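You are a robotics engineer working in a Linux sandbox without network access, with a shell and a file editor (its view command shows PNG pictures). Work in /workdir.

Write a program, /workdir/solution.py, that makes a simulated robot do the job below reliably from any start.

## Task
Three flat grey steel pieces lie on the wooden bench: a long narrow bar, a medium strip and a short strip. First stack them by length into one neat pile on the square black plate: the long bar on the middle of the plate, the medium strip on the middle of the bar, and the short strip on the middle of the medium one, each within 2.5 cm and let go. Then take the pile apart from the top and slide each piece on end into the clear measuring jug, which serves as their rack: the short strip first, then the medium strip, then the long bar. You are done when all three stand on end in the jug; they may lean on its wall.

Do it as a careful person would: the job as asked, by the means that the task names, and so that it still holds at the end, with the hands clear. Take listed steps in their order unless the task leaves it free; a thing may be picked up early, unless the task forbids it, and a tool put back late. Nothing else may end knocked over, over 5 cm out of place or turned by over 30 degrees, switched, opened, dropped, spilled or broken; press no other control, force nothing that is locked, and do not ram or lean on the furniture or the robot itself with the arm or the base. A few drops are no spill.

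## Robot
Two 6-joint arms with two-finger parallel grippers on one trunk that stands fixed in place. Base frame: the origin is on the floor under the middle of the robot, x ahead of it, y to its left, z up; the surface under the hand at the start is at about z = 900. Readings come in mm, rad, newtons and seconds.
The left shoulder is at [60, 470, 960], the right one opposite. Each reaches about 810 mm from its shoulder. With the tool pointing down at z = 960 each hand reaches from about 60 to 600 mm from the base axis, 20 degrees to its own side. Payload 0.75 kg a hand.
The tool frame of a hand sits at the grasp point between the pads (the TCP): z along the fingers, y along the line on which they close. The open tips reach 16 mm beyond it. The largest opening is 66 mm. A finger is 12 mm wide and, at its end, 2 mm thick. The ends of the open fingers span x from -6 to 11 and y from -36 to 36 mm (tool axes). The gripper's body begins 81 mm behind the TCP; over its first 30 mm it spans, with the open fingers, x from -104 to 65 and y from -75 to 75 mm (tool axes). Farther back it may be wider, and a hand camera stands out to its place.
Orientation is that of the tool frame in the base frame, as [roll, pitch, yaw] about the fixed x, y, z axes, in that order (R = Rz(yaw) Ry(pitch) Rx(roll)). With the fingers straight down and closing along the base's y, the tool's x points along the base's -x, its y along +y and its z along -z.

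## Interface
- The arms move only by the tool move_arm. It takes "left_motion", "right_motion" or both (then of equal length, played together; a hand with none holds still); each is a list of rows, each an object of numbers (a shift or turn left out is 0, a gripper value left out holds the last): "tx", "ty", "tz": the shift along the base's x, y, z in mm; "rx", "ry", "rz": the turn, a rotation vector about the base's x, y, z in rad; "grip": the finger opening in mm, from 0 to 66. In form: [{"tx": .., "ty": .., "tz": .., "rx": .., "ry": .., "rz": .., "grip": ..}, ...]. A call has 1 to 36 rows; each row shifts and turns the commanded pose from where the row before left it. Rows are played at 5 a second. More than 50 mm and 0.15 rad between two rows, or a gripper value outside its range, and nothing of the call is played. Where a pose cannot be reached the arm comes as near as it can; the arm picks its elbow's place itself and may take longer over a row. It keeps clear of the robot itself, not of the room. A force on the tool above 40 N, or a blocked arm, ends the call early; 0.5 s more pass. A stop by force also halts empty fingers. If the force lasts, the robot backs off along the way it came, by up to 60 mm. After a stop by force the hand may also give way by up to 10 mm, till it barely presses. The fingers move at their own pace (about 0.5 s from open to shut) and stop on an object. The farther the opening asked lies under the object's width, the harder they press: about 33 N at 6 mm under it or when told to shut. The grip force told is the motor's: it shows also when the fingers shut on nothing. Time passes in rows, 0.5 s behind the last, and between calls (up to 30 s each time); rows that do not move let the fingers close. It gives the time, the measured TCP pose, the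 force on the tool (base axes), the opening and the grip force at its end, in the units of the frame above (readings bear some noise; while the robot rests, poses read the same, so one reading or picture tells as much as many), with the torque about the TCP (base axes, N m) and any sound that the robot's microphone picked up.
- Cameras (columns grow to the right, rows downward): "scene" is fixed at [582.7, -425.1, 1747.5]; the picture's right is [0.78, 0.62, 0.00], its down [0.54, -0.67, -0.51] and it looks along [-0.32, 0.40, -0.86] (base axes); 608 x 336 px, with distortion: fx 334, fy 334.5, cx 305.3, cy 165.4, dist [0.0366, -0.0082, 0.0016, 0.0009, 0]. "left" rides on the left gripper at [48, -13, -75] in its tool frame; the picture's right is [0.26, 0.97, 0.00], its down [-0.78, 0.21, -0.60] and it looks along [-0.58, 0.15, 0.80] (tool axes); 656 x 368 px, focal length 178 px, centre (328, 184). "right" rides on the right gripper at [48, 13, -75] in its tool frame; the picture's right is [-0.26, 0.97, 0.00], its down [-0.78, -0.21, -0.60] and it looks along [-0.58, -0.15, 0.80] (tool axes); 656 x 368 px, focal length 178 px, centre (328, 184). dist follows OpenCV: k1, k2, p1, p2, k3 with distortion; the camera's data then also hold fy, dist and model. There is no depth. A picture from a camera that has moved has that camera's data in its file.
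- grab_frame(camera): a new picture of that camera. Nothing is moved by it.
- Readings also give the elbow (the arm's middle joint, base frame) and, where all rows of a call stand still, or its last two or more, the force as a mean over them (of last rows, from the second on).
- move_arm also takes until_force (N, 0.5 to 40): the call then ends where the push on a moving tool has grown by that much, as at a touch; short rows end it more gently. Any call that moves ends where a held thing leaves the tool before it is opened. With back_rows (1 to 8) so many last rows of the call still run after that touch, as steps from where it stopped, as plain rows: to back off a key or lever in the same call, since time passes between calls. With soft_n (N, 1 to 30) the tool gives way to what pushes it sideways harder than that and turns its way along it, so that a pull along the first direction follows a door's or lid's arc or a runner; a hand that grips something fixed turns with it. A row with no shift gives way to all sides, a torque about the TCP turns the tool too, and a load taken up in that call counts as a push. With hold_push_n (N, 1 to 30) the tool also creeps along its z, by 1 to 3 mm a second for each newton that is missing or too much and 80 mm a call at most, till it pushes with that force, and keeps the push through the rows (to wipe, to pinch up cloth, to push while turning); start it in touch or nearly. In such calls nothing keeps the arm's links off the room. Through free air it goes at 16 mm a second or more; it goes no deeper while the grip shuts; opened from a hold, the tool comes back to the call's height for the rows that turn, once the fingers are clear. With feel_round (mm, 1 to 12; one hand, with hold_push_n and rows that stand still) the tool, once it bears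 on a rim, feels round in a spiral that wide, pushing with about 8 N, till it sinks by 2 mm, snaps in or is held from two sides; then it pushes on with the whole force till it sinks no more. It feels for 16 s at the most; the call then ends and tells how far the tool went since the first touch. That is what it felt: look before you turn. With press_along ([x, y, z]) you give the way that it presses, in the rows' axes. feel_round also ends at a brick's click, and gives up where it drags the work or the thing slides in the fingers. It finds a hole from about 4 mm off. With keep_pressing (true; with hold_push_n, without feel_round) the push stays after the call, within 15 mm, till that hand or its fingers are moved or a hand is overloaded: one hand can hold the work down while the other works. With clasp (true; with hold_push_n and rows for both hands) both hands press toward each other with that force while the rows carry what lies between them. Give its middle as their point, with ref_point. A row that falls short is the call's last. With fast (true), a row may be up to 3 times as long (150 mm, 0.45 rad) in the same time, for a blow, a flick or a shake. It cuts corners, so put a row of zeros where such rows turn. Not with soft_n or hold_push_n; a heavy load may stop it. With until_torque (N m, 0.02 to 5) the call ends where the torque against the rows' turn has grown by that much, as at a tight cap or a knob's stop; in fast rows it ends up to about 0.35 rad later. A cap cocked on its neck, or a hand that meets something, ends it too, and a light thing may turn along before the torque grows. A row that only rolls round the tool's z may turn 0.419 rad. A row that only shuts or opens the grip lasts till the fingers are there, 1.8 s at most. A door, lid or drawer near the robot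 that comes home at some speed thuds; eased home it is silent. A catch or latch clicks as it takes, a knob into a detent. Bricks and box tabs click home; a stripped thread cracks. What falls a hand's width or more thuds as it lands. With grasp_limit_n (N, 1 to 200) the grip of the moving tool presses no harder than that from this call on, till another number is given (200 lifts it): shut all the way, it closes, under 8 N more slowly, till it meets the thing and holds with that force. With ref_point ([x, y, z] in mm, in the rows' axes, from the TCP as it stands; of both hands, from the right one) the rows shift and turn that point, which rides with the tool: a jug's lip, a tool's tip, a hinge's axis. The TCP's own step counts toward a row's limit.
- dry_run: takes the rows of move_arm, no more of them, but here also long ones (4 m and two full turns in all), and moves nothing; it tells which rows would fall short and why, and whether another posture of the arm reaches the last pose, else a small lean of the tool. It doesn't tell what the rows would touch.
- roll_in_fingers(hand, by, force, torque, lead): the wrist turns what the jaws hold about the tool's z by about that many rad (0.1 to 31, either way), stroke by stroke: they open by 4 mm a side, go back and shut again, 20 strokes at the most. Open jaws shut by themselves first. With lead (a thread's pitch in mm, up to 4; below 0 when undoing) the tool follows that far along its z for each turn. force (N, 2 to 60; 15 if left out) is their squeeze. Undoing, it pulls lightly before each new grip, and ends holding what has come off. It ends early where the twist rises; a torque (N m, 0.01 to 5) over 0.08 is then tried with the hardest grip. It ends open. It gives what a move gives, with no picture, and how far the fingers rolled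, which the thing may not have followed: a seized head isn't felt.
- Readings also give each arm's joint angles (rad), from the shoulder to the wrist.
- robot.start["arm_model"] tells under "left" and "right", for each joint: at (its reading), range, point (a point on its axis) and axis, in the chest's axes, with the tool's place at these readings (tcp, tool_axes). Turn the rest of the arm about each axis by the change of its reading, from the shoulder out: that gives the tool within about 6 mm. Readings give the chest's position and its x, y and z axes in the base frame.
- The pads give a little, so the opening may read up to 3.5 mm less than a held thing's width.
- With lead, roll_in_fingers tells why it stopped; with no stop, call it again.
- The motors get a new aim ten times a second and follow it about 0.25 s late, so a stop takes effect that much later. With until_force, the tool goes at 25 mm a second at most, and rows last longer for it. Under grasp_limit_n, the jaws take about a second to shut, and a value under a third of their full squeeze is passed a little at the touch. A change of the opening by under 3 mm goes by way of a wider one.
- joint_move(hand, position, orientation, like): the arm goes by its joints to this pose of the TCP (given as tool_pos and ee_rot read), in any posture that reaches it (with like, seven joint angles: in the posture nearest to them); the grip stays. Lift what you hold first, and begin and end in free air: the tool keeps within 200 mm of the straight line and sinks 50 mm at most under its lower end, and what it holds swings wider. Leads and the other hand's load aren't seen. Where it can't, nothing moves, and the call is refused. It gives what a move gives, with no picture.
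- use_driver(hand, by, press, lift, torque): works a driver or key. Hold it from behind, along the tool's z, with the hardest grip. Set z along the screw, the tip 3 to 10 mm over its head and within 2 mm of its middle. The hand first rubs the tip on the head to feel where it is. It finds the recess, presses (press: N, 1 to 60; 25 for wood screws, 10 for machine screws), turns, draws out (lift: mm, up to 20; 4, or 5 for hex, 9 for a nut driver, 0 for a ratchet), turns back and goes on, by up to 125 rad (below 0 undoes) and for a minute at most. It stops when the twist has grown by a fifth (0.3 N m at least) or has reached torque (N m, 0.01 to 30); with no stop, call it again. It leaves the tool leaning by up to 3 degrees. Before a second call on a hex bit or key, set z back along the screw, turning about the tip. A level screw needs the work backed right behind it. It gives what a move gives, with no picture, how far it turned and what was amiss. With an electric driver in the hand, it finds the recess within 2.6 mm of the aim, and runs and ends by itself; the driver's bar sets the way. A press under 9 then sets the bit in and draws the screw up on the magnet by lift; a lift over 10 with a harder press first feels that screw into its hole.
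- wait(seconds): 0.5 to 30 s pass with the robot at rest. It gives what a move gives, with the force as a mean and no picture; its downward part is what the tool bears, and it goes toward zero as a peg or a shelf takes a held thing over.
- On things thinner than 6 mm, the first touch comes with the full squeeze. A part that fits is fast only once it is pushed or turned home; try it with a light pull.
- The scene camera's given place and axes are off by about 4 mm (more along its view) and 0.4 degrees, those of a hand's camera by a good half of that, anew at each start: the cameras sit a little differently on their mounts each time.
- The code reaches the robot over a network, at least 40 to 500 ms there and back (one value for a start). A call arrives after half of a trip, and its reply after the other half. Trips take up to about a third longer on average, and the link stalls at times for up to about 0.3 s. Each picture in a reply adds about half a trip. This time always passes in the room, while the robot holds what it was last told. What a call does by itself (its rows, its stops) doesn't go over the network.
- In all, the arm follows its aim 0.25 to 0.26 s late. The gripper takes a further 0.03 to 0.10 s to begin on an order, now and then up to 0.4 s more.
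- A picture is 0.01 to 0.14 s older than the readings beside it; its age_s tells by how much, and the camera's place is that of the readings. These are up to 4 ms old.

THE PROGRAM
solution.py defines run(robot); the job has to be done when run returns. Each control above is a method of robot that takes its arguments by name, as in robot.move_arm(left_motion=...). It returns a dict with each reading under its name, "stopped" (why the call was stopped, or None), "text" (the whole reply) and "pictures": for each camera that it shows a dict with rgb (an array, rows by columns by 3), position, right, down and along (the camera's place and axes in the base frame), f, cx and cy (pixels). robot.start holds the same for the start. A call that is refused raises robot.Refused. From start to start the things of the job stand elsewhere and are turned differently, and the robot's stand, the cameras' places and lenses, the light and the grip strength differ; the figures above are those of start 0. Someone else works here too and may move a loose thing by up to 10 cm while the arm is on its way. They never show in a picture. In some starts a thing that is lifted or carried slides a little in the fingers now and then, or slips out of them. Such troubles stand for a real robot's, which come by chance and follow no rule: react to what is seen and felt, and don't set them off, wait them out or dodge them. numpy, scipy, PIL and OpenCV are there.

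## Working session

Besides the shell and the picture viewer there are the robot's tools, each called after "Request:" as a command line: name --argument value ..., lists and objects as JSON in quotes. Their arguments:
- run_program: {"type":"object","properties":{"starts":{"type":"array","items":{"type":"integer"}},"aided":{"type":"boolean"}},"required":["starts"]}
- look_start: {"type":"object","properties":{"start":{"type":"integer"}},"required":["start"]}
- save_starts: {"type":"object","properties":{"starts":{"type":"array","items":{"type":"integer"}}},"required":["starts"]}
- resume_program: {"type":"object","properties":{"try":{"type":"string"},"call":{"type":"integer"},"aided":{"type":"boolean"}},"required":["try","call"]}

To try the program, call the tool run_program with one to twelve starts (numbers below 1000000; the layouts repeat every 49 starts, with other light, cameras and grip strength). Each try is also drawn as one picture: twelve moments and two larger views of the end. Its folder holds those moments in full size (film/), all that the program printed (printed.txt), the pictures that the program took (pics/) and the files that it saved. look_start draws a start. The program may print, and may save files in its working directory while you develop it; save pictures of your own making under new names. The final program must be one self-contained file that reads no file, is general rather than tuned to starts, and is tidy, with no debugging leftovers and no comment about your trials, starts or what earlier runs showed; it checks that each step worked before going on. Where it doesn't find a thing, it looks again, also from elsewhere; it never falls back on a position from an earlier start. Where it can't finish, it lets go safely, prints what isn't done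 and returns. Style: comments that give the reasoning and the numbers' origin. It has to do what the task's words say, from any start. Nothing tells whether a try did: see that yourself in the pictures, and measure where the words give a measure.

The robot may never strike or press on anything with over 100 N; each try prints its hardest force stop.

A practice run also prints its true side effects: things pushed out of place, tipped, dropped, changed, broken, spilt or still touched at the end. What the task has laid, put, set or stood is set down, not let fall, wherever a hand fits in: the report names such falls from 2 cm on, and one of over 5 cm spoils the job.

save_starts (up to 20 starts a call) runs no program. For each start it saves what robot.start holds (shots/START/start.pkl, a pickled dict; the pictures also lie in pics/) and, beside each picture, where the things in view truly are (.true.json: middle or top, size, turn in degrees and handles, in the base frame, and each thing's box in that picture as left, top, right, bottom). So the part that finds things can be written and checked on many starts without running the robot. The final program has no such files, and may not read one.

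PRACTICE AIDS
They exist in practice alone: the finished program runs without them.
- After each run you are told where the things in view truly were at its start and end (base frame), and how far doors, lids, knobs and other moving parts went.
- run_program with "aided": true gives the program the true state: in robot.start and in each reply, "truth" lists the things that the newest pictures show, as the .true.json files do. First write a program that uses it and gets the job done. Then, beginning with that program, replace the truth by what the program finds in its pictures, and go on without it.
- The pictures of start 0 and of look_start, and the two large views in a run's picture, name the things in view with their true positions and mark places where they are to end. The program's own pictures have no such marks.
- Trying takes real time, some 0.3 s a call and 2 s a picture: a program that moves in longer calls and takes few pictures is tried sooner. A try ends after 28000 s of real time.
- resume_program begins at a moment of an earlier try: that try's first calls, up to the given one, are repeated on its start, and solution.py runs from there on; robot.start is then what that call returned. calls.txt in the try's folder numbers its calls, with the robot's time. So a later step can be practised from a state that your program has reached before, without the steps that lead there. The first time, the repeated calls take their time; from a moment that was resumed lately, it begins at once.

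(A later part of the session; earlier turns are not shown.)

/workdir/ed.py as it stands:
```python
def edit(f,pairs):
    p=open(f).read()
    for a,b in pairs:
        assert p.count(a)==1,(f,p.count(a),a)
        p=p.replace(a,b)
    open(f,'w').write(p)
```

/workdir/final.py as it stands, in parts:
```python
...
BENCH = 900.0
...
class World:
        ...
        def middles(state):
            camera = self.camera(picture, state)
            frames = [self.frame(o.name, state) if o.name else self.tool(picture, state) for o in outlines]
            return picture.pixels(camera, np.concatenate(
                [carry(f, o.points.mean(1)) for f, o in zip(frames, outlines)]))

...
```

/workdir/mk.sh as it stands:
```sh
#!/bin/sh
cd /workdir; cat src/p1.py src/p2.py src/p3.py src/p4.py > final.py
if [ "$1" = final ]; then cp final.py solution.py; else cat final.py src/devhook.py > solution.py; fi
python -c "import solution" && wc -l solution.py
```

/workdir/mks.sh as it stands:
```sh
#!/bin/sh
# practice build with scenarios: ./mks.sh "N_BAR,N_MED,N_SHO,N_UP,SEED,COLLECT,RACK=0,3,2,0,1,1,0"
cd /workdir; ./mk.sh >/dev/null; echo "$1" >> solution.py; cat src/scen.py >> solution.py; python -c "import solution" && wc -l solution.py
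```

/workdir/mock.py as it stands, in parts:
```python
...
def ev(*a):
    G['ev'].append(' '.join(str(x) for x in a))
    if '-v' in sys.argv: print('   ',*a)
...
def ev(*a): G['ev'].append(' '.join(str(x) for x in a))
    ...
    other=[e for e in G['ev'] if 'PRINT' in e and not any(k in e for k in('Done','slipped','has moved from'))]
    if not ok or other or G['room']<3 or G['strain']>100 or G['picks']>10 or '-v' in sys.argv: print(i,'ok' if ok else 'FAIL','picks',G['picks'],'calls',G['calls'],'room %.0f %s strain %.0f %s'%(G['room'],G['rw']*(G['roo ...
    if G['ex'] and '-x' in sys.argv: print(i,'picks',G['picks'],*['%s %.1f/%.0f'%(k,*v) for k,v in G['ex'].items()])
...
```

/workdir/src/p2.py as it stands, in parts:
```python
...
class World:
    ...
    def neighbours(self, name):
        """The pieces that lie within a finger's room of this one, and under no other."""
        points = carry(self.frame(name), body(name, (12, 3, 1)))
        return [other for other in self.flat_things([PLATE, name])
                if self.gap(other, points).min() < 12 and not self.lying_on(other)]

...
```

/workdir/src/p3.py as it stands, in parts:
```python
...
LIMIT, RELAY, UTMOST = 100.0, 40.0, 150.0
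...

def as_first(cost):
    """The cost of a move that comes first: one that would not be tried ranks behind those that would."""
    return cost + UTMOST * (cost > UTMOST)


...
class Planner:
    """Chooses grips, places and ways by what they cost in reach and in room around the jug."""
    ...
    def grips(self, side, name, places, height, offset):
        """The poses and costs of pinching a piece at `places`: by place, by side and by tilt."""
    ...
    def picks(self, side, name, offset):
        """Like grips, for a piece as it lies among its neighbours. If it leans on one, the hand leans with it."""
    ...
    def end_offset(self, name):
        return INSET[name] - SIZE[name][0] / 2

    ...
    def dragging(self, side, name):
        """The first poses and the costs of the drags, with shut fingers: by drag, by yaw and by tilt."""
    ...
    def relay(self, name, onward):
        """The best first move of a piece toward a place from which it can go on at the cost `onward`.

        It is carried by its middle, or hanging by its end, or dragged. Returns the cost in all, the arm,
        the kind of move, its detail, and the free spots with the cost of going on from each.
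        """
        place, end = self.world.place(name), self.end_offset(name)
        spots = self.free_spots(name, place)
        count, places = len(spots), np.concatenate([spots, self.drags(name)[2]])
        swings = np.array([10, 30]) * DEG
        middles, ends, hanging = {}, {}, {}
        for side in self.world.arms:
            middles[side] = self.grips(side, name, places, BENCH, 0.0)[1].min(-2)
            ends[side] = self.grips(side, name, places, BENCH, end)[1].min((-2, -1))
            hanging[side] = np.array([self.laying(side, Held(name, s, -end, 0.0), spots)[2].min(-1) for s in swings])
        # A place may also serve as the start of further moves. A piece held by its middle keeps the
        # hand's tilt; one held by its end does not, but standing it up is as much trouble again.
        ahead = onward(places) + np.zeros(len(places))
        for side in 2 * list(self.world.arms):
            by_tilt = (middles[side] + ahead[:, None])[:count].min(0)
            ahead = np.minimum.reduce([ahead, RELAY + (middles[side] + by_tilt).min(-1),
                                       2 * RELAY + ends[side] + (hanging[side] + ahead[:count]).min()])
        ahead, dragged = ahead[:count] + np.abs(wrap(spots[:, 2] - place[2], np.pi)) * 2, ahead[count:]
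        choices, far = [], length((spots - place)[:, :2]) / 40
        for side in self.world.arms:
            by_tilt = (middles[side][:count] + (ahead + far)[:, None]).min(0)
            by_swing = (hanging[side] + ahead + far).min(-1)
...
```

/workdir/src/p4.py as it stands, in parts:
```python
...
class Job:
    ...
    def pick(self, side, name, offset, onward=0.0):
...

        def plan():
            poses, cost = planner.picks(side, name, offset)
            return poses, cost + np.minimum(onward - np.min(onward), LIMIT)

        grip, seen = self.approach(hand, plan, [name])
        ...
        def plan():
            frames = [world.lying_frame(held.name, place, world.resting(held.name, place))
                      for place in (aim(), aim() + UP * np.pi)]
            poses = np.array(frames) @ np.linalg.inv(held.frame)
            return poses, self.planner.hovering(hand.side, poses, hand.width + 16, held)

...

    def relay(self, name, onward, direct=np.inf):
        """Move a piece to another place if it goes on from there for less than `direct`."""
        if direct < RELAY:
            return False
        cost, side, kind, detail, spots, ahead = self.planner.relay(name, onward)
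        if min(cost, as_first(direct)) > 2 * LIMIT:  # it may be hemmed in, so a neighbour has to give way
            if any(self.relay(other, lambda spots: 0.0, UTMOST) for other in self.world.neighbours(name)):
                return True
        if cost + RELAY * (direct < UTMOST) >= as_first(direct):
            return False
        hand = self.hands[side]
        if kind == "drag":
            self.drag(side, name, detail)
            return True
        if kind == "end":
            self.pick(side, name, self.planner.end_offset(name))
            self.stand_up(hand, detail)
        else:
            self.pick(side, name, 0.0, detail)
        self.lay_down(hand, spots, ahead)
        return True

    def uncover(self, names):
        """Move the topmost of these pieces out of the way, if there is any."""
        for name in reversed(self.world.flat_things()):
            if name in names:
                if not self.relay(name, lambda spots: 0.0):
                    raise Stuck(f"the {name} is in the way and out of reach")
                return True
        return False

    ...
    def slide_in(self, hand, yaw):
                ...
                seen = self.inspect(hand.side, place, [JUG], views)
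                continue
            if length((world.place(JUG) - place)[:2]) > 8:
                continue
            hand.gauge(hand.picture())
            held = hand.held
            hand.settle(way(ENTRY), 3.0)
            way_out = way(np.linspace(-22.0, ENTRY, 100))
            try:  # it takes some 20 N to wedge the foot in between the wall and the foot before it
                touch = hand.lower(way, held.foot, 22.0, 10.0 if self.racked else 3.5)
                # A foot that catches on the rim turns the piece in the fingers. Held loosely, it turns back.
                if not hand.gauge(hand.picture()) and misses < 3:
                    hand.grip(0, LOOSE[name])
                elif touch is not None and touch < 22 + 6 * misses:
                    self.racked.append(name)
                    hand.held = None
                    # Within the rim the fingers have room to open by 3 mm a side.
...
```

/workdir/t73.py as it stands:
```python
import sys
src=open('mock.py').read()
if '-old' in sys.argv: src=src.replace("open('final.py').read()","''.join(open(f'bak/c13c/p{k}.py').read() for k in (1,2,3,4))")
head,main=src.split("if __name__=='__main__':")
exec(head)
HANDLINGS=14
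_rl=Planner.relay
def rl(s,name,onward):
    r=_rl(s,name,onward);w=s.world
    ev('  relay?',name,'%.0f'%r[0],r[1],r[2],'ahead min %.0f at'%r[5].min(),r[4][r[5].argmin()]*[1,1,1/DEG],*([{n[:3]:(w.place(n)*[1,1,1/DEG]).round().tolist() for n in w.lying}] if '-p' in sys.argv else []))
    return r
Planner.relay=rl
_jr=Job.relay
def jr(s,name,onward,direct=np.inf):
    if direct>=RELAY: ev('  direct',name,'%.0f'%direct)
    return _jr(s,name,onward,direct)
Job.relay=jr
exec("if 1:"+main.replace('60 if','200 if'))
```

```bash
cd /workdir && export OMP_NUM_THREADS=1 && cat > e33.py <<'EOF'
from ed import edit
import re
for f in ('src/p3.py','src/p4.py'):
    s=open(f).read().replace('as_first','ranked');open(f,'w').write(s)
edit('src/p3.py',[
("""The cost of a move that comes first: one that would not be tried ranks behind those that would.""",
 """A move's cost, raised if it would not be tried, so that a detour of several moves is preferred."""),
("""            middles[side] = self.grips(side, name, places, BENCH, 0.0)[1].min(-2)
            ends[side] = self.grips(side, name, places, BENCH, end)[1].min((-2, -1))
""","""            middles[side] = ranked(self.grips(side, name, places, BENCH, 0.0)[1].min(-2))
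            ends[side] = ranked(self.grips(side, name, places, BENCH, end)[1].min((-2, -1)))
"""),
("""        ahead = onward(places) + np.zeros(len(places))
""","""        ahead = ranked(onward(places) + np.zeros(len(places)))
"""),
])
EOF
python e33.py && ./mk.sh && (python t73.py 0 0 8 -w -v -p | cut -c1-300 | head -16 > o1.txt & python t73.py 15 15 8 -w -v -p | cut -c1-300 | head -36 > o2.txt; wait); cat o1.txt; echo; cat o2.txt;  (python t73.py 17 17 7 -n -j -w -v -p | cut -c1-300 | head -12 > o1.txt & python t73.py 37 37 7 -n -j -w -v -p | cut -c1-300 | head -36 > o2.txt; wait); cat o1.txt; echo; cat o2.txt
```

```text
2429 solution.py
0 FAIL picks 12 calls 178 room 11  strain 40  23s drag the left hand cannot get to its place. the left hand cannot get to its place.
      MOVED jug [376.2  28.9  -2. ]
      pick r lon mid [ 341. -247.  180.] 0
      pick r med mid [ 469. -309.  180.] 0
      MOVED jug [413.2  97.6  -2.3]
        direct short strip 2405
        relay? short strip 615 left middle ahead min 49 at [536. -10.  60.] {'pla': [390.0, -137.0, 180.0], 'jug': [413.0, 98.0, -130.0], 'sho': [384.0, 268.0, 180.0], 'lon': [390.0, -137.0, 60.0], 'med': [390.0, -137.0, 60.0]}
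      pick l sho mid [384. 268. 180.] 0
        direct short strip 471
        relay? short strip 352 left drag ahead min 26 at [536. -40.  60.] {'pla': [390.0, -137.0, 180.0], 'jug': [413.0, 98.0, -130.0], 'lon': [390.0, -137.0, 60.0], 'med': [390.0, -137.0, 60.0], 'sho': [340.0, 200.0, -120.0]}
      drag left short strip 15
        direct short strip 2248
        relay? short strip 242 right end ahead min 26 at [536. -40.  60.] {'pla': [390.0, -137.0, 180.0], 'jug': [413.0, 98.0, -130.0], 'lon': [390.0, -137.0, 60.0], 'med': [390.0, -137.0, 60.0], 'sho': [330.0, 239.0, -120.0]}
      pick r sho end [ 329.6  238.6 -120. ] 120
      pick r sho mid [536. -40.  60.] 15
        direct short strip 2315

15 FAIL picks 14 calls 201 room 2 survey/inspect/travel/travel/follow/play/advance z1064 w66 t29 strain 25  19s  the left hand cannot get to its place. the left hand cannot get to its place.
      MOVED jug [407.8 103.7  -1.5]
      pick r lon mid [ 526. -258.  180.] 25
      pick r med mid [ 547. -310.  180.] 0
      pick l sho mid [415. 288. 180.] 0
      MOVED short strip [504.  243.    3.2]
      PRINT Trying again: the left hand cannot get to its place.
        direct short strip 136
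        relay? short strip 27 left middle ahead min 0 at [ 508. -220.   30.] {'pla': [355.0, -100.0, 112.0], 'jug': [408.0, 104.0, -86.0], 'lon': [355.0, -100.0, 132.0], 'med': [355.0, -100.0, 132.0], 'sho': [508.0, 260.0, 30.0]}
      pick l sho mid [508. 260.  30.] 0
      pick l sho mid [508. 260.  60.] 0
      pick l sho end [ 355. -100.  -48.] 6
      SLIP short strip [ 326.3 -113.1    2.1]
      PRINT Trying again: the short strip has slipped out of the fingers.
      pick l sho end [ 326.3 -113.1  118.1] 17
      SLIP short strip [ 324.9 -141.3    0.2]
      PRINT Trying again: the short strip has slipped out of the fingers.
        direct short strip 4495
        relay? short strip 488 right middle ahead min 0 at [340. 230.   0.] {'pla': [355.0, -100.0, 112.0], 'jug': [408.0, 104.0, -86.0], 'lon': [355.0, -100.0, 132.0], 'med': [355.0, -100.0, 132.0], 'sho': [325.0, -141.0, 13.0]}
      pick r sho mid [ 324.9 -141.3   12.9] 62
        direct short strip 212
        relay? short strip 408 left end ahead min 0 at [508. 200.  90.] {'pla': [355.0, -100.0, 112.0], 'jug': [408.0, 104.0, -86.0], 'lon': [355.0, -100.0, 132.0], 'med': [355.0, -100.0, 132.0], 'sho': [536.0, -40.0, 90.0]}
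      pick l sho end [536. -40.  90.] 212
      PRINT Trying again: the left hand cannot get to its place.
        direct short strip 212
        relay? short strip 408 left end ahead min 0 at [508. 200.  90.] {'pla': [355.0, -100.0, 112.0], 'jug': [408.0, 104.0, -86.0], 'lon': [355.0, -100.0, 132.0], 'med': [355.0, -100.0, 132.0], 'sho': [536.0, -40.0, 90.0]}
      pick l sho end [536. -40.  90.] 212
      PRINT Trying again: the left hand cannot get to its place.
        direct short strip 212
        relay? short strip 408 left end ahead min 0 at [508. 200.  90.] {'pla': [355.0, -100.0, 112.0], 'jug': [408.0, 104.0, -86.0], 'lon': [355.0, -100.0, 132.0], 'med': [355.0, -100.0, 132.0], 'sho': [536.0, -40.0, 90.0]}
      pick l sho end [536. -40.  90.] 212
      PRINT Trying again: the left hand cannot get to its place.
        direct short strip 212
        relay? short strip 408 left end ahead min 0 at [508. 200.  90.] {'pla': [355.0, -100.0, 112.0], 'jug': [408.0, 104.0, -86.0], 'lon': [355.0, -100.0, 132.0], 'med': [355.0, -100.0, 132.0], 'sho': [536.0, -40.0, 90.0]}
      pick l sho end [536. -40.  90.] 212
      PRINT Trying again: the left hand cannot get to its place.
17 FAIL picks 1 calls 50 room 55  strain 0  21s drag the right hand cannot get to its place. the right hand cannot get to its place.
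        direct long bar 73
        relay? long bar 100 right middle ahead min 66 at [ 620. -250.    0.] {'pla': [612.0, -94.0, -158.0], 'jug': [610.0, 186.0, 170.0], 'lon': [637.0, -246.0, -180.0], 'med': [562.0, -341.0, -180.0], 'sho': [607.0, 320.0, -180.0]}
      pick r lon mid [ 637. -246. -180.] 22
      JUMBLE long bar [ 652.  -103.    81.3] side -31 [906.  -0.   0.]
      PRINT Trying again: the long bar has slipped out of the fingers.
        direct long bar 2226
        relay? long bar 2335 right drag ahead min 66 at [ 480. -100.   90.] {'pla': [612.0, -94.0, -158.0], 'jug': [610.0, 186.0, 170.0], 'med': [562.0, -341.0, -180.0], 'sho': [607.0, 320.0, -180.0], 'lon': [652.0, -103.0, 81.0]}
      drag right long bar 28
      PRINT Trying again: the right hand cannot get to its place.
        direct long bar 2226
        relay? long bar 2335 right drag ahead min 66 at [ 480. -100.   90.] {'pla': [612.0, -94.0, -158.0], 'jug': [610.0, 186.0, 170.0], 'med': [562.0, -341.0, -180.0], 'sho': [607.0, 320.0, -180.0], 'lon': [652.0, -103.0, 81.0]}

37 FAIL picks 12 calls 270 room 15  strain 51  27s drag much keeps going wrong. Not done: building the pile, standing the short strip in the jug, standing the medium strip in the jug, standing the long bar in the jug.
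      pick r lon mid [ 555. -193. -180.] 2
      JUMBLE long bar [459.2 -44.8 216.6] side -48 [906.   0.  -0.]
      PRINT Trying again: the long bar has slipped out of the fingers.
      pick r lon mid [459.2 -44.8 216.6] 7
      pick r med mid [ 518. -383. -180.] 0
      JUMBLE medium strip [ 444.8 -119.9  -25.3] side -25 [913.4   1.2  14.9]
      PRINT Trying again: the medium strip has slipped out of the fingers.
      pick r med mid [ 444.8 -119.9  -25.3] 0
        direct short strip 65
        relay? short strip 66 left middle ahead min 12 at [ 396. -220.    0.] {'pla': [441.0, -89.0, -90.0], 'jug': [500.0, 87.0, -176.0], 'sho': [409.0, 235.0, -180.0], 'lon': [441.0, -89.0, -30.0], 'med': [441.0, -89.0, -30.0]}
      pick l sho mid [ 409.  235. -180.] 0
      JUMBLE short strip [500.3 -59.5 -22.9] side 55 [906.   0.   0.]
      PRINT Trying again: the short strip has slipped out of the fingers.
        direct short strip 294
        relay? short strip 414 right drag ahead min 12 at [ 508. -250.  150.] {'pla': [441.0, -89.0, -90.0], 'jug': [500.0, 87.0, -176.0], 'lon': [441.0, -89.0, -30.0], 'med': [441.0, -89.0, -30.0], 'sho': [500.0, -60.0, -23.0]}
        direct medium strip 150
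        relay? medium strip 14 right middle ahead min 0 at [ 368. -220.  150.] {'pla': [441.0, -89.0, -90.0], 'jug': [500.0, 87.0, -176.0], 'lon': [441.0, -89.0, -30.0], 'med': [441.0, -89.0, -30.0], 'sho': [500.0, -60.0, -23.0]}
      pick r med mid [441. -89. -30.] 7
        direct short strip inf
        relay? short strip 106 right drag ahead min 0 at [620. -70. 150.] {'pla': [441.0, -89.0, -90.0], 'jug': [500.0, 87.0, -176.0], 'lon': [441.0, -89.0, -30.0], 'sho': [500.0, -60.0, -23.0], 'med': [368.0, -220.0, -30.0]}
      drag right short strip 0
        direct short strip inf
        relay? short strip 112 right drag ahead min 0 at [620. -70. 150.] {'pla': [441.0, -89.0, -90.0], 'jug': [500.0, 87.0, -176.0], 'lon': [441.0, -89.0, -30.0], 'med': [368.0, -220.0, -30.0], 'sho': [537.0, -75.0, -23.0]}
      drag right short strip 24
      pick r med mid [ 368. -220.  -30.] 0
        direct short strip 246
        relay? short strip 402 right end ahead min 12 at [ 564. -250.  150.] {'pla': [441.0, -89.0, -90.0], 'jug': [500.0, 87.0, -176.0], 'lon': [441.0, -89.0, -30.0], 'sho': [574.0, -91.0, -23.0], 'med': [441.0, -89.0, -30.0]}
        direct medium strip 150
        relay? medium strip 14 right middle ahead min 0 at [ 368. -220.  150.] {'pla': [441.0, -89.0, -90.0], 'jug': [500.0, 87.0, -176.0], 'lon': [441.0, -89.0, -30.0], 'sho': [574.0, -91.0, -23.0], 'med': [441.0, -89.0, -30.0]}
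      pick r med mid [441. -89. -30.] 7
      pick r med mid [ 368. -220.  -30.] 0
        direct short strip 246
        relay? short strip 402 right end ahead min 12 at [ 564. -250.  150.] {'pla': [441.0, -89.0, -90.0], 'jug': [500.0, 87.0, -176.0], 'lon': [441.0, -89.0, -30.0], 'sho': [574.0, -91.0, -23.0], 'med': [441.0, -89.0, -30.0]}
        direct medium strip 150
        relay? medium strip 14 right middle ahead min 0 at [ 368. -220.  150.] {'pla': [441.0, -89.0, -90.0], 'jug': [500.0, 87.0, -176.0], 'lon': [441.0, -89.0, -30.0], 'sho': [574.0, -91.0, -23.0], 'med': [441.0, -89.0, -30.0]}
```

```bash
cd /workdir && export OMP_NUM_THREADS=1 && grep -n -A8 "def neighbours" src/p2.py && cat > e34.py <<'EOF'
from ed import edit
edit('src/p4.py',[
("""  # it may be hemmed in, so a neighbour has to give way
""","""  # it may be hemmed in, so a neighbour gives way first
"""),
("""for other in self.world.neighbours(name)):
                return True
""","""for other in self.world.neighbours(name)):
                self.relay(name, onward)
                return True
"""),
])
EOF
python e34.py && ./mk.sh && (python t73.py 37 37 7 -n -j -w -v | cut -c1-150 | tail -22 > o2.txt & python t73.py 0 0 8 -w -v -p | cut -c1-300 | sed -n 15,24p > o1.txt; wait); cat o2.txt o1.txt
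```

```text
326:    def neighbours(self, name):
327-        """The pieces that lie within a finger's room of this one, and under no other."""
328-        points = carry(self.frame(name), body(name, (12, 3, 1)))
329-        return [other for other in self.flat_things([PLATE, name])
330-                if self.gap(other, points).min() < 12 and not self.lying_on(other)]
331-
332-    # -- what a picture can show
333-
334-    def arm_shapes(self, side, T):
2430 solution.py
      PRINT Trying again: the right hand cannot get to its place.
      pick r med mid [ 368. -220.  -30.] 0
        direct short strip 246
        relay? short strip 402 right end ahead min 12 at [ 564. -250.  150.]
        direct medium strip 150
        relay? medium strip 14 right middle ahead min 0 at [ 368. -220.  150.]
      pick r med mid [441. -89. -30.] 7
        direct short strip inf
        relay? short strip 373 right middle ahead min 12 at [ 564. -250.  150.]
      pick r sho mid [574.  -90.7 -22.9] 187
      PRINT Trying again: the right hand cannot get to its place.
      pick r med mid [ 368. -220.  -30.] 0
        direct short strip 246
        relay? short strip 402 right end ahead min 12 at [ 564. -250.  150.]
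        direct medium strip 150
        relay? medium strip 14 right middle ahead min 0 at [ 368. -220.  150.]
      pick r med mid [441. -89. -30.] 7
        direct short strip inf
        relay? short strip 373 right middle ahead min 12 at [ 564. -250.  150.]
      pick r sho mid [574.  -90.7 -22.9] 187
      PRINT Trying again: the right hand cannot get to its place.
      PRINT Given up: too much keeps going wrong. Not done: building the pile, standing the short strip in the jug, standing the medium strip in the j
      pick r sho mid [536. -40.  60.] 15
        direct short strip 2315
        relay? short strip 486 right middle ahead min 0 at [340. 200.  60.] {'pla': [390.0, -137.0, 180.0], 'jug': [413.0, 98.0, -130.0], 'lon': [390.0, -137.0, 60.0], 'med': [390.0, -137.0, 60.0], 'sho': [390.0, -137.0, 60.0]}
      pick r sho mid [ 390. -137.   60.] 0
        direct short strip 259
        relay? short strip 456 left end ahead min 0 at [536. 230.  90.] {'pla': [390.0, -137.0, 180.0], 'jug': [413.0, 98.0, -130.0], 'lon': [390.0, -137.0, 60.0], 'med': [390.0, -137.0, 60.0], 'sho': [536.0, -40.0, 90.0]}
      pick l sho end [536. -40.  90.] 259
      PRINT Trying again: the left hand cannot get to its place.
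        direct short strip 259
        relay? short strip 456 left end ahead min 0 at [536. 230.  90.] {'pla': [390.0, -137.0, 180.0], 'jug': [413.0, 98.0, -130.0], 'lon': [390.0, -137.0, 60.0], 'med': [390.0, -137.0, 60.0], 'sho': [536.0, -40.0, 90.0]}
```

```bash
cd /workdir && export OMP_NUM_THREADS=1 && cat > e35.py <<'EOF'
from ed import edit
edit('src/p3.py',[
("""        It is carried by its middle, or hanging by its end, or dragged. Returns the cost in all, the arm,
        the kind of move, its detail, and the free spots with the cost of going on from each.
""","""        Without `onward`, any place will do where it can be picked up again. It is carried by its middle,
        or hanging by its end, or dragged. Returns the cost in all, the arm, the kind of move, its detail,
        and the free spots with the cost of going on from each.
"""),
("""        ahead = ranked(onward(places) + np.zeros(len(places)))
""","""        ahead = ranked(onward(places)) if onward else np.minimum(*middles.values()).min(-1)
"""),
])
edit('src/p4.py',[
("def relay(self, name, onward, direct=np.inf):","def relay(self, name, onward=None, direct=np.inf):"),
("self.relay(other, lambda spots: 0.0, UTMOST)","self.relay(other, direct=UTMOST)"),
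("if not self.relay(name, lambda spots: 0.0):","if not self.relay(name):"),
])
EOF
python e35.py && grep -n "relay" src/devhook.py src/scen.py | cut -c1-220; ./mk.sh && python t73.py 37 37 7 -n -j -w -v | cut -c1-150 | tail -32
```

```text
src/devhook.py:72:_wrap(Planner,'relay',lambda s,a,r:f"  relay? {a[0]} {[_short(x) for x in r[:4]]}")
2431 solution.py
37 FAIL picks 5 calls 115 room 15  strain 7  7s drag
      pick r lon mid [ 555. -193. -180.] 2
      JUMBLE long bar [459.2 -44.8 216.6] side -48 [906.   0.  -0.]
      PRINT Trying again: the long bar has slipped out of the fingers.
      pick r lon mid [459.2 -44.8 216.6] 7
      pick r med mid [ 518. -383. -180.] 0
      JUMBLE medium strip [ 444.8 -119.9  -25.3] side -25 [913.4   1.2  14.9]
      PRINT Trying again: the medium strip has slipped out of the fingers.
      pick r med mid [ 444.8 -119.9  -25.3] 0
        direct short strip 65
        relay? short strip 66 left middle ahead min 12 at [ 396. -220.    0.]
      pick l sho mid [ 409.  235. -180.] 0
      JUMBLE short strip [500.3 -59.5 -22.9] side 55 [906.   0.   0.]
      PRINT Trying again: the short strip has slipped out of the fingers.
        direct short strip 294
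        relay? short strip 414 right drag ahead min 12 at [ 508. -250.  150.]
      Traceback (most recent call last):
  File "<string>", line 8, in <module>
  File "<string>", line 2336, in run
  File "<string>", line 2308, in persist
  File "<string>", line 2182, in build_pile
  File "/workdir/t73.py", line 16, in jr
    return _jr(s,name,onward,direct)
  File "<string>", line 2129, in relay
  File "<string>", line 2129, in <genexpr>
TypeError: jr() missing 1 required positional argument: 'onward'
```

```bash
cd /workdir && export OMP_NUM_THREADS=1 && sed -i 's/def jr(s,name,onward,direct/def jr(s,name,onward=None,direct/' t73.py && python t73.py 37 37 7 -n -j -w -v | cut -c1-150 | tail -28; sed -n 1,88p src/devhook.py | grep -n "def _wrap" -A10 | cut -c1-200
```

```text
        relay? short strip 414 right drag ahead min 12 at [ 508. -250.  150.]
        direct medium strip 150
        relay? medium strip 14 right middle ahead min 0 at [ 368. -220.  150.]
      pick r med mid [441. -89. -30.] 7
        direct short strip inf
        relay? short strip 184 right middle ahead min 12 at [ 536. -250.  150.]
      pick r sho mid [500.3 -59.5 -22.9] 148
      PRINT Trying again: the right hand cannot get to its place.
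        direct short strip inf
        relay? short strip 172 right middle ahead min 0 at [ 536. -250.  150.]
      pick r sho mid [500.3 -59.5 -22.9] 148
      PRINT Trying again: the right hand cannot get to its place.
        direct short strip inf
        relay? short strip 172 right middle ahead min 0 at [ 536. -250.  150.]
      pick r sho mid [500.3 -59.5 -22.9] 148
      PRINT Trying again: the right hand cannot get to its place.
        direct short strip inf
        relay? short strip 172 right middle ahead min 0 at [ 536. -250.  150.]
      pick r sho mid [500.3 -59.5 -22.9] 148
      PRINT Trying again: the right hand cannot get to its place.
        direct short strip inf
        relay? short strip 172 right middle ahead min 0 at [ 536. -250.  150.]
      pick r sho mid [500.3 -59.5 -22.9] 148
      PRINT Trying again: the right hand cannot get to its place.
        direct short strip inf
        relay? short strip 172 right middle ahead min 0 at [ 536. -250.  150.]
      pick r sho mid [500.3 -59.5 -22.9] 148
      PRINT Given up: the right hand cannot get to its place. Not done: building the pile, standing the short strip in the jug, standing the medium st
58:def _wrap(cls,name,after=None):
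59-    f=getattr(cls,name)
60-    def g(s,*a,**k):
61-        if after is None: _log(name,getattr(s,'side',''),*map(_short,a))
62-        r=f(s,*a,**k)
63-        if after: _log(after(s,a,r))
64-        return r
65-    setattr(cls,name,g)
66-for _n in('pick','put','stand_up','lay_down','slide_in','check_rack','drag','take_stock','let_go','free_hands'): _wrap(Job,_n)
67-def _true(s):
68-    t=s.held and _L['T'].get(_TN[s.held.name]);return f" held err {(s.pose@s.held.frame)[:3,3]-t['centre']} tilt {t['tilt']} z {t['foot_top_z']}" if t else ''
```

```bash
cd /workdir && export OMP_NUM_THREADS=1 && cat > e36.py <<'EOF'
from ed import edit
edit('src/p4.py',[
("""        def plan():
            poses, cost = planner.picks(side, name, offset)
            return poses, cost + np.minimum(onward - np.min(onward), LIMIT)
""","""        def plan():  # what comes later bears on the choice, but not on whether it is tried
            poses, cost = planner.picks(side, name, offset)
            total = ranked(cost) + np.minimum(onward - np.min(onward), LIMIT)
            return poses, total - total.min() + cost.flat[total.argmin()]
"""),
])
EOF
python e36.py && ./mk.sh && python t73.py 37 37 7 -n -j -w -v | cut -c1-150 | tail -12; sed -i "s/or G\['room'\]<3 or/or G['room']<-8 or/" mock.py; (timeout 520 python mock.py 0 48 9 -n -w -j > o1.txt 2>&1 &  timeout 520 python mock.py 0 48 10 -w > o2.txt 2>&1; wait); cut -c1-200 o1.txt; echo; cut -c1-200 o2.txt
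```

```text
2432 solution.py
      PRINT Trying again: the short strip has slipped out of the fingers.
        direct short strip 294
        relay? short strip 414 right drag ahead min 12 at [ 508. -250.  150.]
        direct medium strip 150
        relay? medium strip 14 right middle ahead min 0 at [ 368. -220.  150.]
      pick r med mid [441. -89. -30.] 7
        direct short strip inf
        relay? short strip 184 right middle ahead min 12 at [ 536. -250.  150.]
      pick r sho mid [500.3 -59.5 -22.9] 148
      pick r med mid [ 368. -220.  -30.] 0
      pick r sho mid [ 536. -220.   -0.] 0
      PRINT Done: the pile was built, and all three pieces stand in the jug.
17 FAIL picks 10 calls 117 room 55  strain 2  26s  the left hand cannot get to its place. the left hand cannot get to its place.
      JUMBLE medium strip [606.2 -76.9 -34.1] side 17 [915.6   8.2  -2.9]
      pick l med end [606.2 -76.9 -34.1] 233
      PRINT Given up: the left hand cannot get to its place. Not done: building the pile, standing the short strip in the jug, standing the medium strip in the jug, standing the long bar in the jug.

5 ok picks 8 calls 267 room 1  z1016 w50 t34 strain 6  9s drag the left hand cannot get to its place.
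8 ok picks 11 calls 313 room 2  z1037 w50 t47 strain 8  18s 
14 ok picks 13 calls 318 room 1  z1016 w50 t34 strain 56  22s  the right hand cannot get to its place.
17 FAIL picks 16 calls 272 room -3  z1017 w50 t33 strain 65  33s  the left hand cannot get to its place. the left hand cannot get to its place.
      SLIP long bar [610.7 -91.1   2.5]
      PRINT Trying again: the long bar has slipped out of the fingers.
      pick l lon end [610.7 -91.1 140.5] 251
      PRINT Trying again: the left hand cannot get to its place.
      pick l lon end [610.7 -91.1 140.5] 251
      PRINT Trying again: the left hand cannot get to its place.
      pick l lon end [610.7 -91.1 140.5] 251
      PRINT Trying again: the left hand cannot get to its place.
      pick l lon end [610.7 -91.1 140.5] 251
      PRINT Trying again: the left hand cannot get to its place.
      pick l lon end [610.7 -91.1 140.5] 251
      PRINT Trying again: the left hand cannot get to its place.
      pick l lon end [610.7 -91.1 140.5] 251
      PRINT Given up: the left hand cannot get to its place. Not done: standing the long bar in the jug.
18 ok picks 6 calls 180 room -6  z1014 w50 t55 strain 135 slide_in/travel/follow 3s 
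26 ok picks 11 calls 282 room -6  z1016 w50 t48 strain 40  11s 
29 ok picks 11 calls 303 room 1 slide_in/follow z1022 w56 t27 strain 20  15s drag
31 ok picks 11 calls 266 room 1 slide_in/follow z1022 w56 t27 strain 39  10s 
40 ok picks 11 calls 271 room 3  z1017 w50 t34 strain 6  13s drag the left hand cannot get to its place.
42 ok picks 11 calls 318 room -0  z1016 w50 t34 strain 10  15s drag
```

```bash
cd /workdir && export OMP_NUM_THREADS=1 && python - <<'EOF'
from ed import edit
edit('t73.py',[("    return r\nPlanner.relay","""    if '-d' in sys.argv:
      for side in w.arms:
        ev('     ',side,'mid %.0f end %s'%(s.picks(side,name,0.)[1].min(),s.picks(side,name,s.end_offset(name))[1].min(-1)),'drag',s.dragging(side,name)[1].min((-2,-1)).round().tolist())
    return r
Planner.relay""")])
EOF
(python t73.py 17 17 9 -n -j -w -v -p -d | cut -c1-330 | head -24 > o2.txt & python t73.py 17 17 10 -w -v -p -d| cut -c1-330 | tail -7 > o1.txt; wait); cat o2.txt; echo; cat o1.txt
```

```text
17 FAIL picks 10 calls 117 room 55  strain 2  26s drag the left hand cannot get to its place. the left hand cannot get to its place.
        direct long bar 73
        relay? long bar 100 right middle ahead min 66 at [ 620. -250.    0.] {'pla': [612.0, -94.0, -158.0], 'jug': [610.0, 186.0, 170.0], 'lon': [637.0, -246.0, -180.0], 'med': [562.0, -341.0, -180.0], 'sho': [607.0, 320.0, -180.0]}
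            left mid 16717 end [39016.1 13887.3] drag [19495.0, 19499.0, 19503.0, 20179.0, inf, inf, 23876.0, inf, inf, 25075.0, inf, inf, 23005.0, 27003.0, 31513.0, 19511.0, inf, inf, 19582.0, inf, inf, 19508.0, inf, inf, 25544.0, 25548.0, 25552.0, 29868.0, 34723.0, 40128.0, 14687.0, 14691.0, 14695.0, 17460.0, 20674.0, 24354.0]
            right mid 22 end [5191.1    0.8] drag [25.0, 29.0, 33.0, 25.0, inf, inf, 52.0, inf, inf, 70.0, inf, inf, 1904.0, 2397.0, 3576.0, 1917.0, inf, inf, 149.0, inf, inf, 38.0, inf, inf, 2144.0, 2148.0, 2152.0, 3077.0, 4712.0, 7060.0, 6.0, 10.0, 14.0, 7.0, 57.0, 2006.0]
      pick r lon mid [ 637. -246. -180.] 22
      JUMBLE long bar [599.8 -56.3  73.8] side 38 [906.   0.  -0.]
      PRINT Trying again: the long bar has slipped out of the fingers.
        direct long bar 155
        relay? long bar 139 right end ahead min 66 at [480. -40.  60.] {'pla': [612.0, -94.0, -158.0], 'jug': [610.0, 186.0, 170.0], 'med': [562.0, -341.0, -180.0], 'sho': [607.0, 320.0, -180.0], 'lon': [600.0, -56.0, 74.0]}
            left mid 4870 end [15749.6  5536.3] drag [4602.0, 4650.0, inf, 4602.0, 4619.0, inf, 4602.0, 4606.0, 4610.0, 4602.0, 4606.0, 4610.0, 5694.0, 7094.0, 8836.0, 6902.0, 9930.0, 13689.0, 6711.0, 9469.0, 12893.0, 5287.0, 6182.0, 7317.0, 6564.0, 6612.0, inf, 8178.0, 10165.0, 12557.0, 3350.0, 3398.0, inf, 4034.0, 4956.0, 6154
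            right mid 104 end [  27.8 9164.1] drag [2918.0, 4279.0, inf, 2277.0, 2506.0, inf, 2148.0, 2152.0, 2156.0, 2148.0, 2152.0, 2156.0, 2148.0, 2152.0, 2156.0, 2148.0, 2152.0, 2156.0, 2678.0, 3555.0, 4824.0, 3145.0, 4891.0, 7391.0, 1921.0, 2407.0, inf, 47.0, 51.0, 55.0, 5391.0, 7720.0, inf, 3707.0, 3711.0, 3715.0]
      pick r lon end [599.8 -56.3  73.8] 28
        direct long bar 66
        relay? long bar 66 right middle ahead min 66 at [ 452. -220.   60.] {'pla': [612.0, -94.0, -158.0], 'jug': [610.0, 186.0, 170.0], 'med': [562.0, -341.0, -180.0], 'sho': [607.0, 320.0, -180.0], 'lon': [452.0, -220.0, 60.0]}
            left mid 6832 end [19878.4  6954.1] drag [inf, inf, inf, 6912.0, 6920.0, 6920.0, 6912.0, 6916.0, 6920.0, 6912.0, 6916.0, 6920.0, 8477.0, 10395.0, 12700.0, 9963.0, 13877.0, inf, inf, inf, inf, inf, inf, inf, inf, inf, inf, 11841.0, 14416.0, 17433.0, inf, inf, inf, 6064.0, 7426.0, 9113.0]
            right mid 0 end [ 0.  82.3] drag [inf, inf, inf, 5.0, 13.0, 12.0, 4.0, 8.0, 12.0, 4.0, 8.0, 12.0, 4.0, 8.0, 12.0, 4.0, 125.0, inf, inf, inf, inf, inf, inf, inf, inf, inf, inf, 4.0, 8.0, 12.0, inf, inf, inf, 4.0, 8.0, 12.0]
      pick r lon mid [ 452. -220.   60.] 0
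        direct medium strip 68
        relay? medium strip 59 right middle ahead min 58 at [ 564. -280.    0.] {'pla': [612.0, -94.0, -158.0], 'jug': [610.0, 186.0, 170.0], 'med': [562.0, -341.0, -180.0], 'sho': [607.0, 320.0, -180.0], 'lon': [612.0, -94.0, 36.0]}
            left mid 23333 end [44095.6 20800.6] drag [24200.0, 24204.0, 24208.0, 25697.0, 27507.0, 29645.0, 29528.0, 35516.0, 42176.0, 30310.0, 37184.0, 44825.0, 27508.0, 31256.0, 35465.0, 24200.0, 24204.0, 24208.0, 24200.0, 24204.0, 24254.0, 24200.0, 24204.0, 24208.0, 27952.0, 27956.0, 27960.0, 31752.0, 36021.0, 40778.0, 20967
            right mid 0 end [2167.5    0. ] drag [4.0, 8.0, 12.0, 4.0, 8.0, 12.0, 4.0, 8.0, 12.0, 4.0, 10.0, 14.0, 6.0, 11.0, 70.0, 6.0, 10.0, 42.0, 4.0, 8.0, 60.0, 4.0, 8.0, 12.0, 6.0, 10.0, 14.0, 8.0, 117.0, 2125.0, 4.0, 8.0, 12.0, 4.0, 9.0, 14.0]
      pick r med mid [ 562. -341. -180.] 0
      JUMBLE medium strip [606.2 -76.9 -34.1] side 17 [915.6   8.2  -2.9]

      PRINT Trying again: the left hand cannot get to its place.
        direct long bar 251
        relay? long bar 448 left end ahead min 0 at [424.  50. 150.] {'pla': [612.0, -94.0, -158.0], 'jug': [561.0, 145.0, 160.0], 'lon': [611.0, -91.0, 141.0]}
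            left mid 2704 end [19684.7   251.2] drag [6492.0, 6496.0, 6500.0, 6492.0, 6496.0, 6500.0, 6850.0, 7381.0, 8098.0, 8821.0, 11708.0, 15179.0, 9510.0, 13300.0, 17861.0, 8362.0, 10669.0, 13443.0, 6492.0, 6496.0, 6500.0, 6492.0, 6496.0, inf, 11884.0, 11888.0, 11892.0, 16170.0, 21234.0, 27076.0, 3174.0, 3178.0, 3182.0, 493
            right mid 2825 end [8180.7 4146.4] drag [1996.0, 2000.0, 2004.0, 1996.0, 2000.0, 2004.0, 1996.0, 2000.0, 2004.0, 1996.0, 2000.0, 2004.0, 2158.0, 2446.0, 2900.0, 2655.0, 3930.0, 5843.0, 2746.0, 4211.0, 6401.0, 2305.0, 2870.0, inf, 2326.0, 2330.0, 2334.0, 2713.0, 3298.0, 4124.0, 1894.0, 1898.0, 1902.0, 1937.0, 2045.0, 
      pick l lon end [610.7 -91.1 140.5] 251
      PRINT Given up: the left hand cannot get to its place. Not done: standing the long bar in the jug.
```

```bash
cd /workdir && export OMP_NUM_THREADS=1 && python - <<'EOF'
from ed import edit
edit('src/p4.py',[("try:  # it takes some 20 N to wedge the foot in between the wall and the foot before it",
"try:  # if the piece before has skidded, it takes some 20 N to wedge this foot in at the wall")])
EOF
mkdir -p bak/c14b && cp src/*.py bak/c14b/ && cat src/scen.py | cut -c1-220 | head -60; ./mks.sh "N_BAR,N_MED,N_SHO,N_UP,SEED,COLLECT,RACK=0,1,1,1,11,0,3"
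```

```text
# ---- practice scenarios (not part of the final file): pieces are let go askew over the pile
_S=dict(left={BAR:N_BAR,MEDIUM:N_MED,SHORT:N_SHO},up={SHORT:N_UP,MEDIUM:N_UP,BAR:0},pending=None,rng=None)
def _rng(job):
    if _S['rng'] is None: _S['rng']=np.random.default_rng(int(abs(job.robot.start['left_tool_pos'][0])*10)+SEED)
    return _S['rng']
def _drop(job,hand,why):
    n=hand.held.name;c=(hand.pose@hand.held.frame)[:3,3];hand.held=None
    hand.grip(OPEN);hand.call([{},{}]);hand.slide(25*UP);hand.grip(0);job.world.lose(n,c);_S['pending']=n
    _S['k']=_S.get('k',0)+1
    raise Stuck(f"TEST {_S['k']} {n} {why}")
_put0=Job.put
def _put(job,hand,aim,watched=()):
    n=hand.held.name;r=_rng(job)
    if watched and _S['left'][n]>0:
        _S['left'][n]-=1;w=job.world
        for _ in range(40):
            a=aim();side=r.choice([-1,1])*(r.uniform(55,85) if n==BAR else r.uniform(9,42) if n==MEDIUM else r.uniform(12,50));along=r.normal()*28;yaw=r.normal()*(10 if r.random()<.7 else 45)*DEG
            if n==SHORT and not _S['left'][n]: side,along,yaw=r.normal(size=3)*[2,8,2*DEG]
            p=a+heading(a[2])*along+heading(a[2]+np.pi/2)*side+UP*yaw
            P=np.array([w.lying_frame(n,q,np.array([job.planner.pile_height(n)+12,0,0])) for q in(p,p+UP*np.pi)])@np.linalg.inv(hand.held.frame)
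            c=job.planner.hovering(hand.side,P,OPEN,hand.held)
            if c.min()<60:
                g=P[c.argmin()];hand.travel(backed_off(g,35));hand.slide(35*g[:3,2]);_drop(job,hand,f'side {side:.0f} along {along:.0f} yaw {yaw/DEG:.0f}')
    return _put0(job,hand,aim,watched)
Job.put=_put
_up0=Job.stand_up
def _up(job,hand,swing):
    n=hand.held.name;r=_rng(job)
    if job.pile_was_built and _S['up'][n]>0:
        _S['up'][n]-=1;arc=job.planner.lift(hand.side,n,hand.pose,swing)[:r.integers(3,7)];side=r.uniform(-60,60)
        hand.play(arc);T=shifted(hand.pose,hand.pose[:3,1]*side)
        if job.planner.cost(hand.side,T,OPEN)>30: side=-side
        hand.slide(hand.pose[:3,1]*side);hand.held=hand.held.swung(yaw_and_tilt(hand.pose)[1]-1.1);_drop(job,hand,f'from the arc {len(arc)} side {side:.0f}')
    return _up0(job,hand,swing)
Job.stand_up=_up
_ts0=Job.take_stock
def _ts(job):
    n,_S['pending']=_S['pending'],None;w=job.world
    n=n or next((m for m in PIECES if m not in w.lying and m not in job.racked and w.place(m).any()),None)
    if n and COLLECT:
        job.use(None);_log('PROBE',n);job.overview([]);_L['looks'][-1]['probe']=n
        for k,(side,view) in zip(range(3),job.planner.lookouts(n)):
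            job.use(side).travel(view);job.hands[side].look([]);_L['looks'][-1]['probe']=n
        if job.inspect(side,w.place(n),[],[]) is not None: _L['looks'][-1]['probe']=n
        off=(w.place(PLATE)-_tplace(PLATE))*[1,1,0]
        for m in [m for m in w.flat_things([PLATE,n])]+[n]:
            if m==n or length((w.place(m)-_tplace(m)-off)[:2])>5: w.put(m,_tplace(m)+off,3.)
        _log('SEEDED',_errs(w));return
    _ts0(job);_log('STOCK',_errs(w))
Job.take_stock=_ts
_rn0=Job.rack_next
def _rn(job): return len(job.racked)>=RACK or _rn0(job)
Job.rack_next=_rn
2488 solution.py
```

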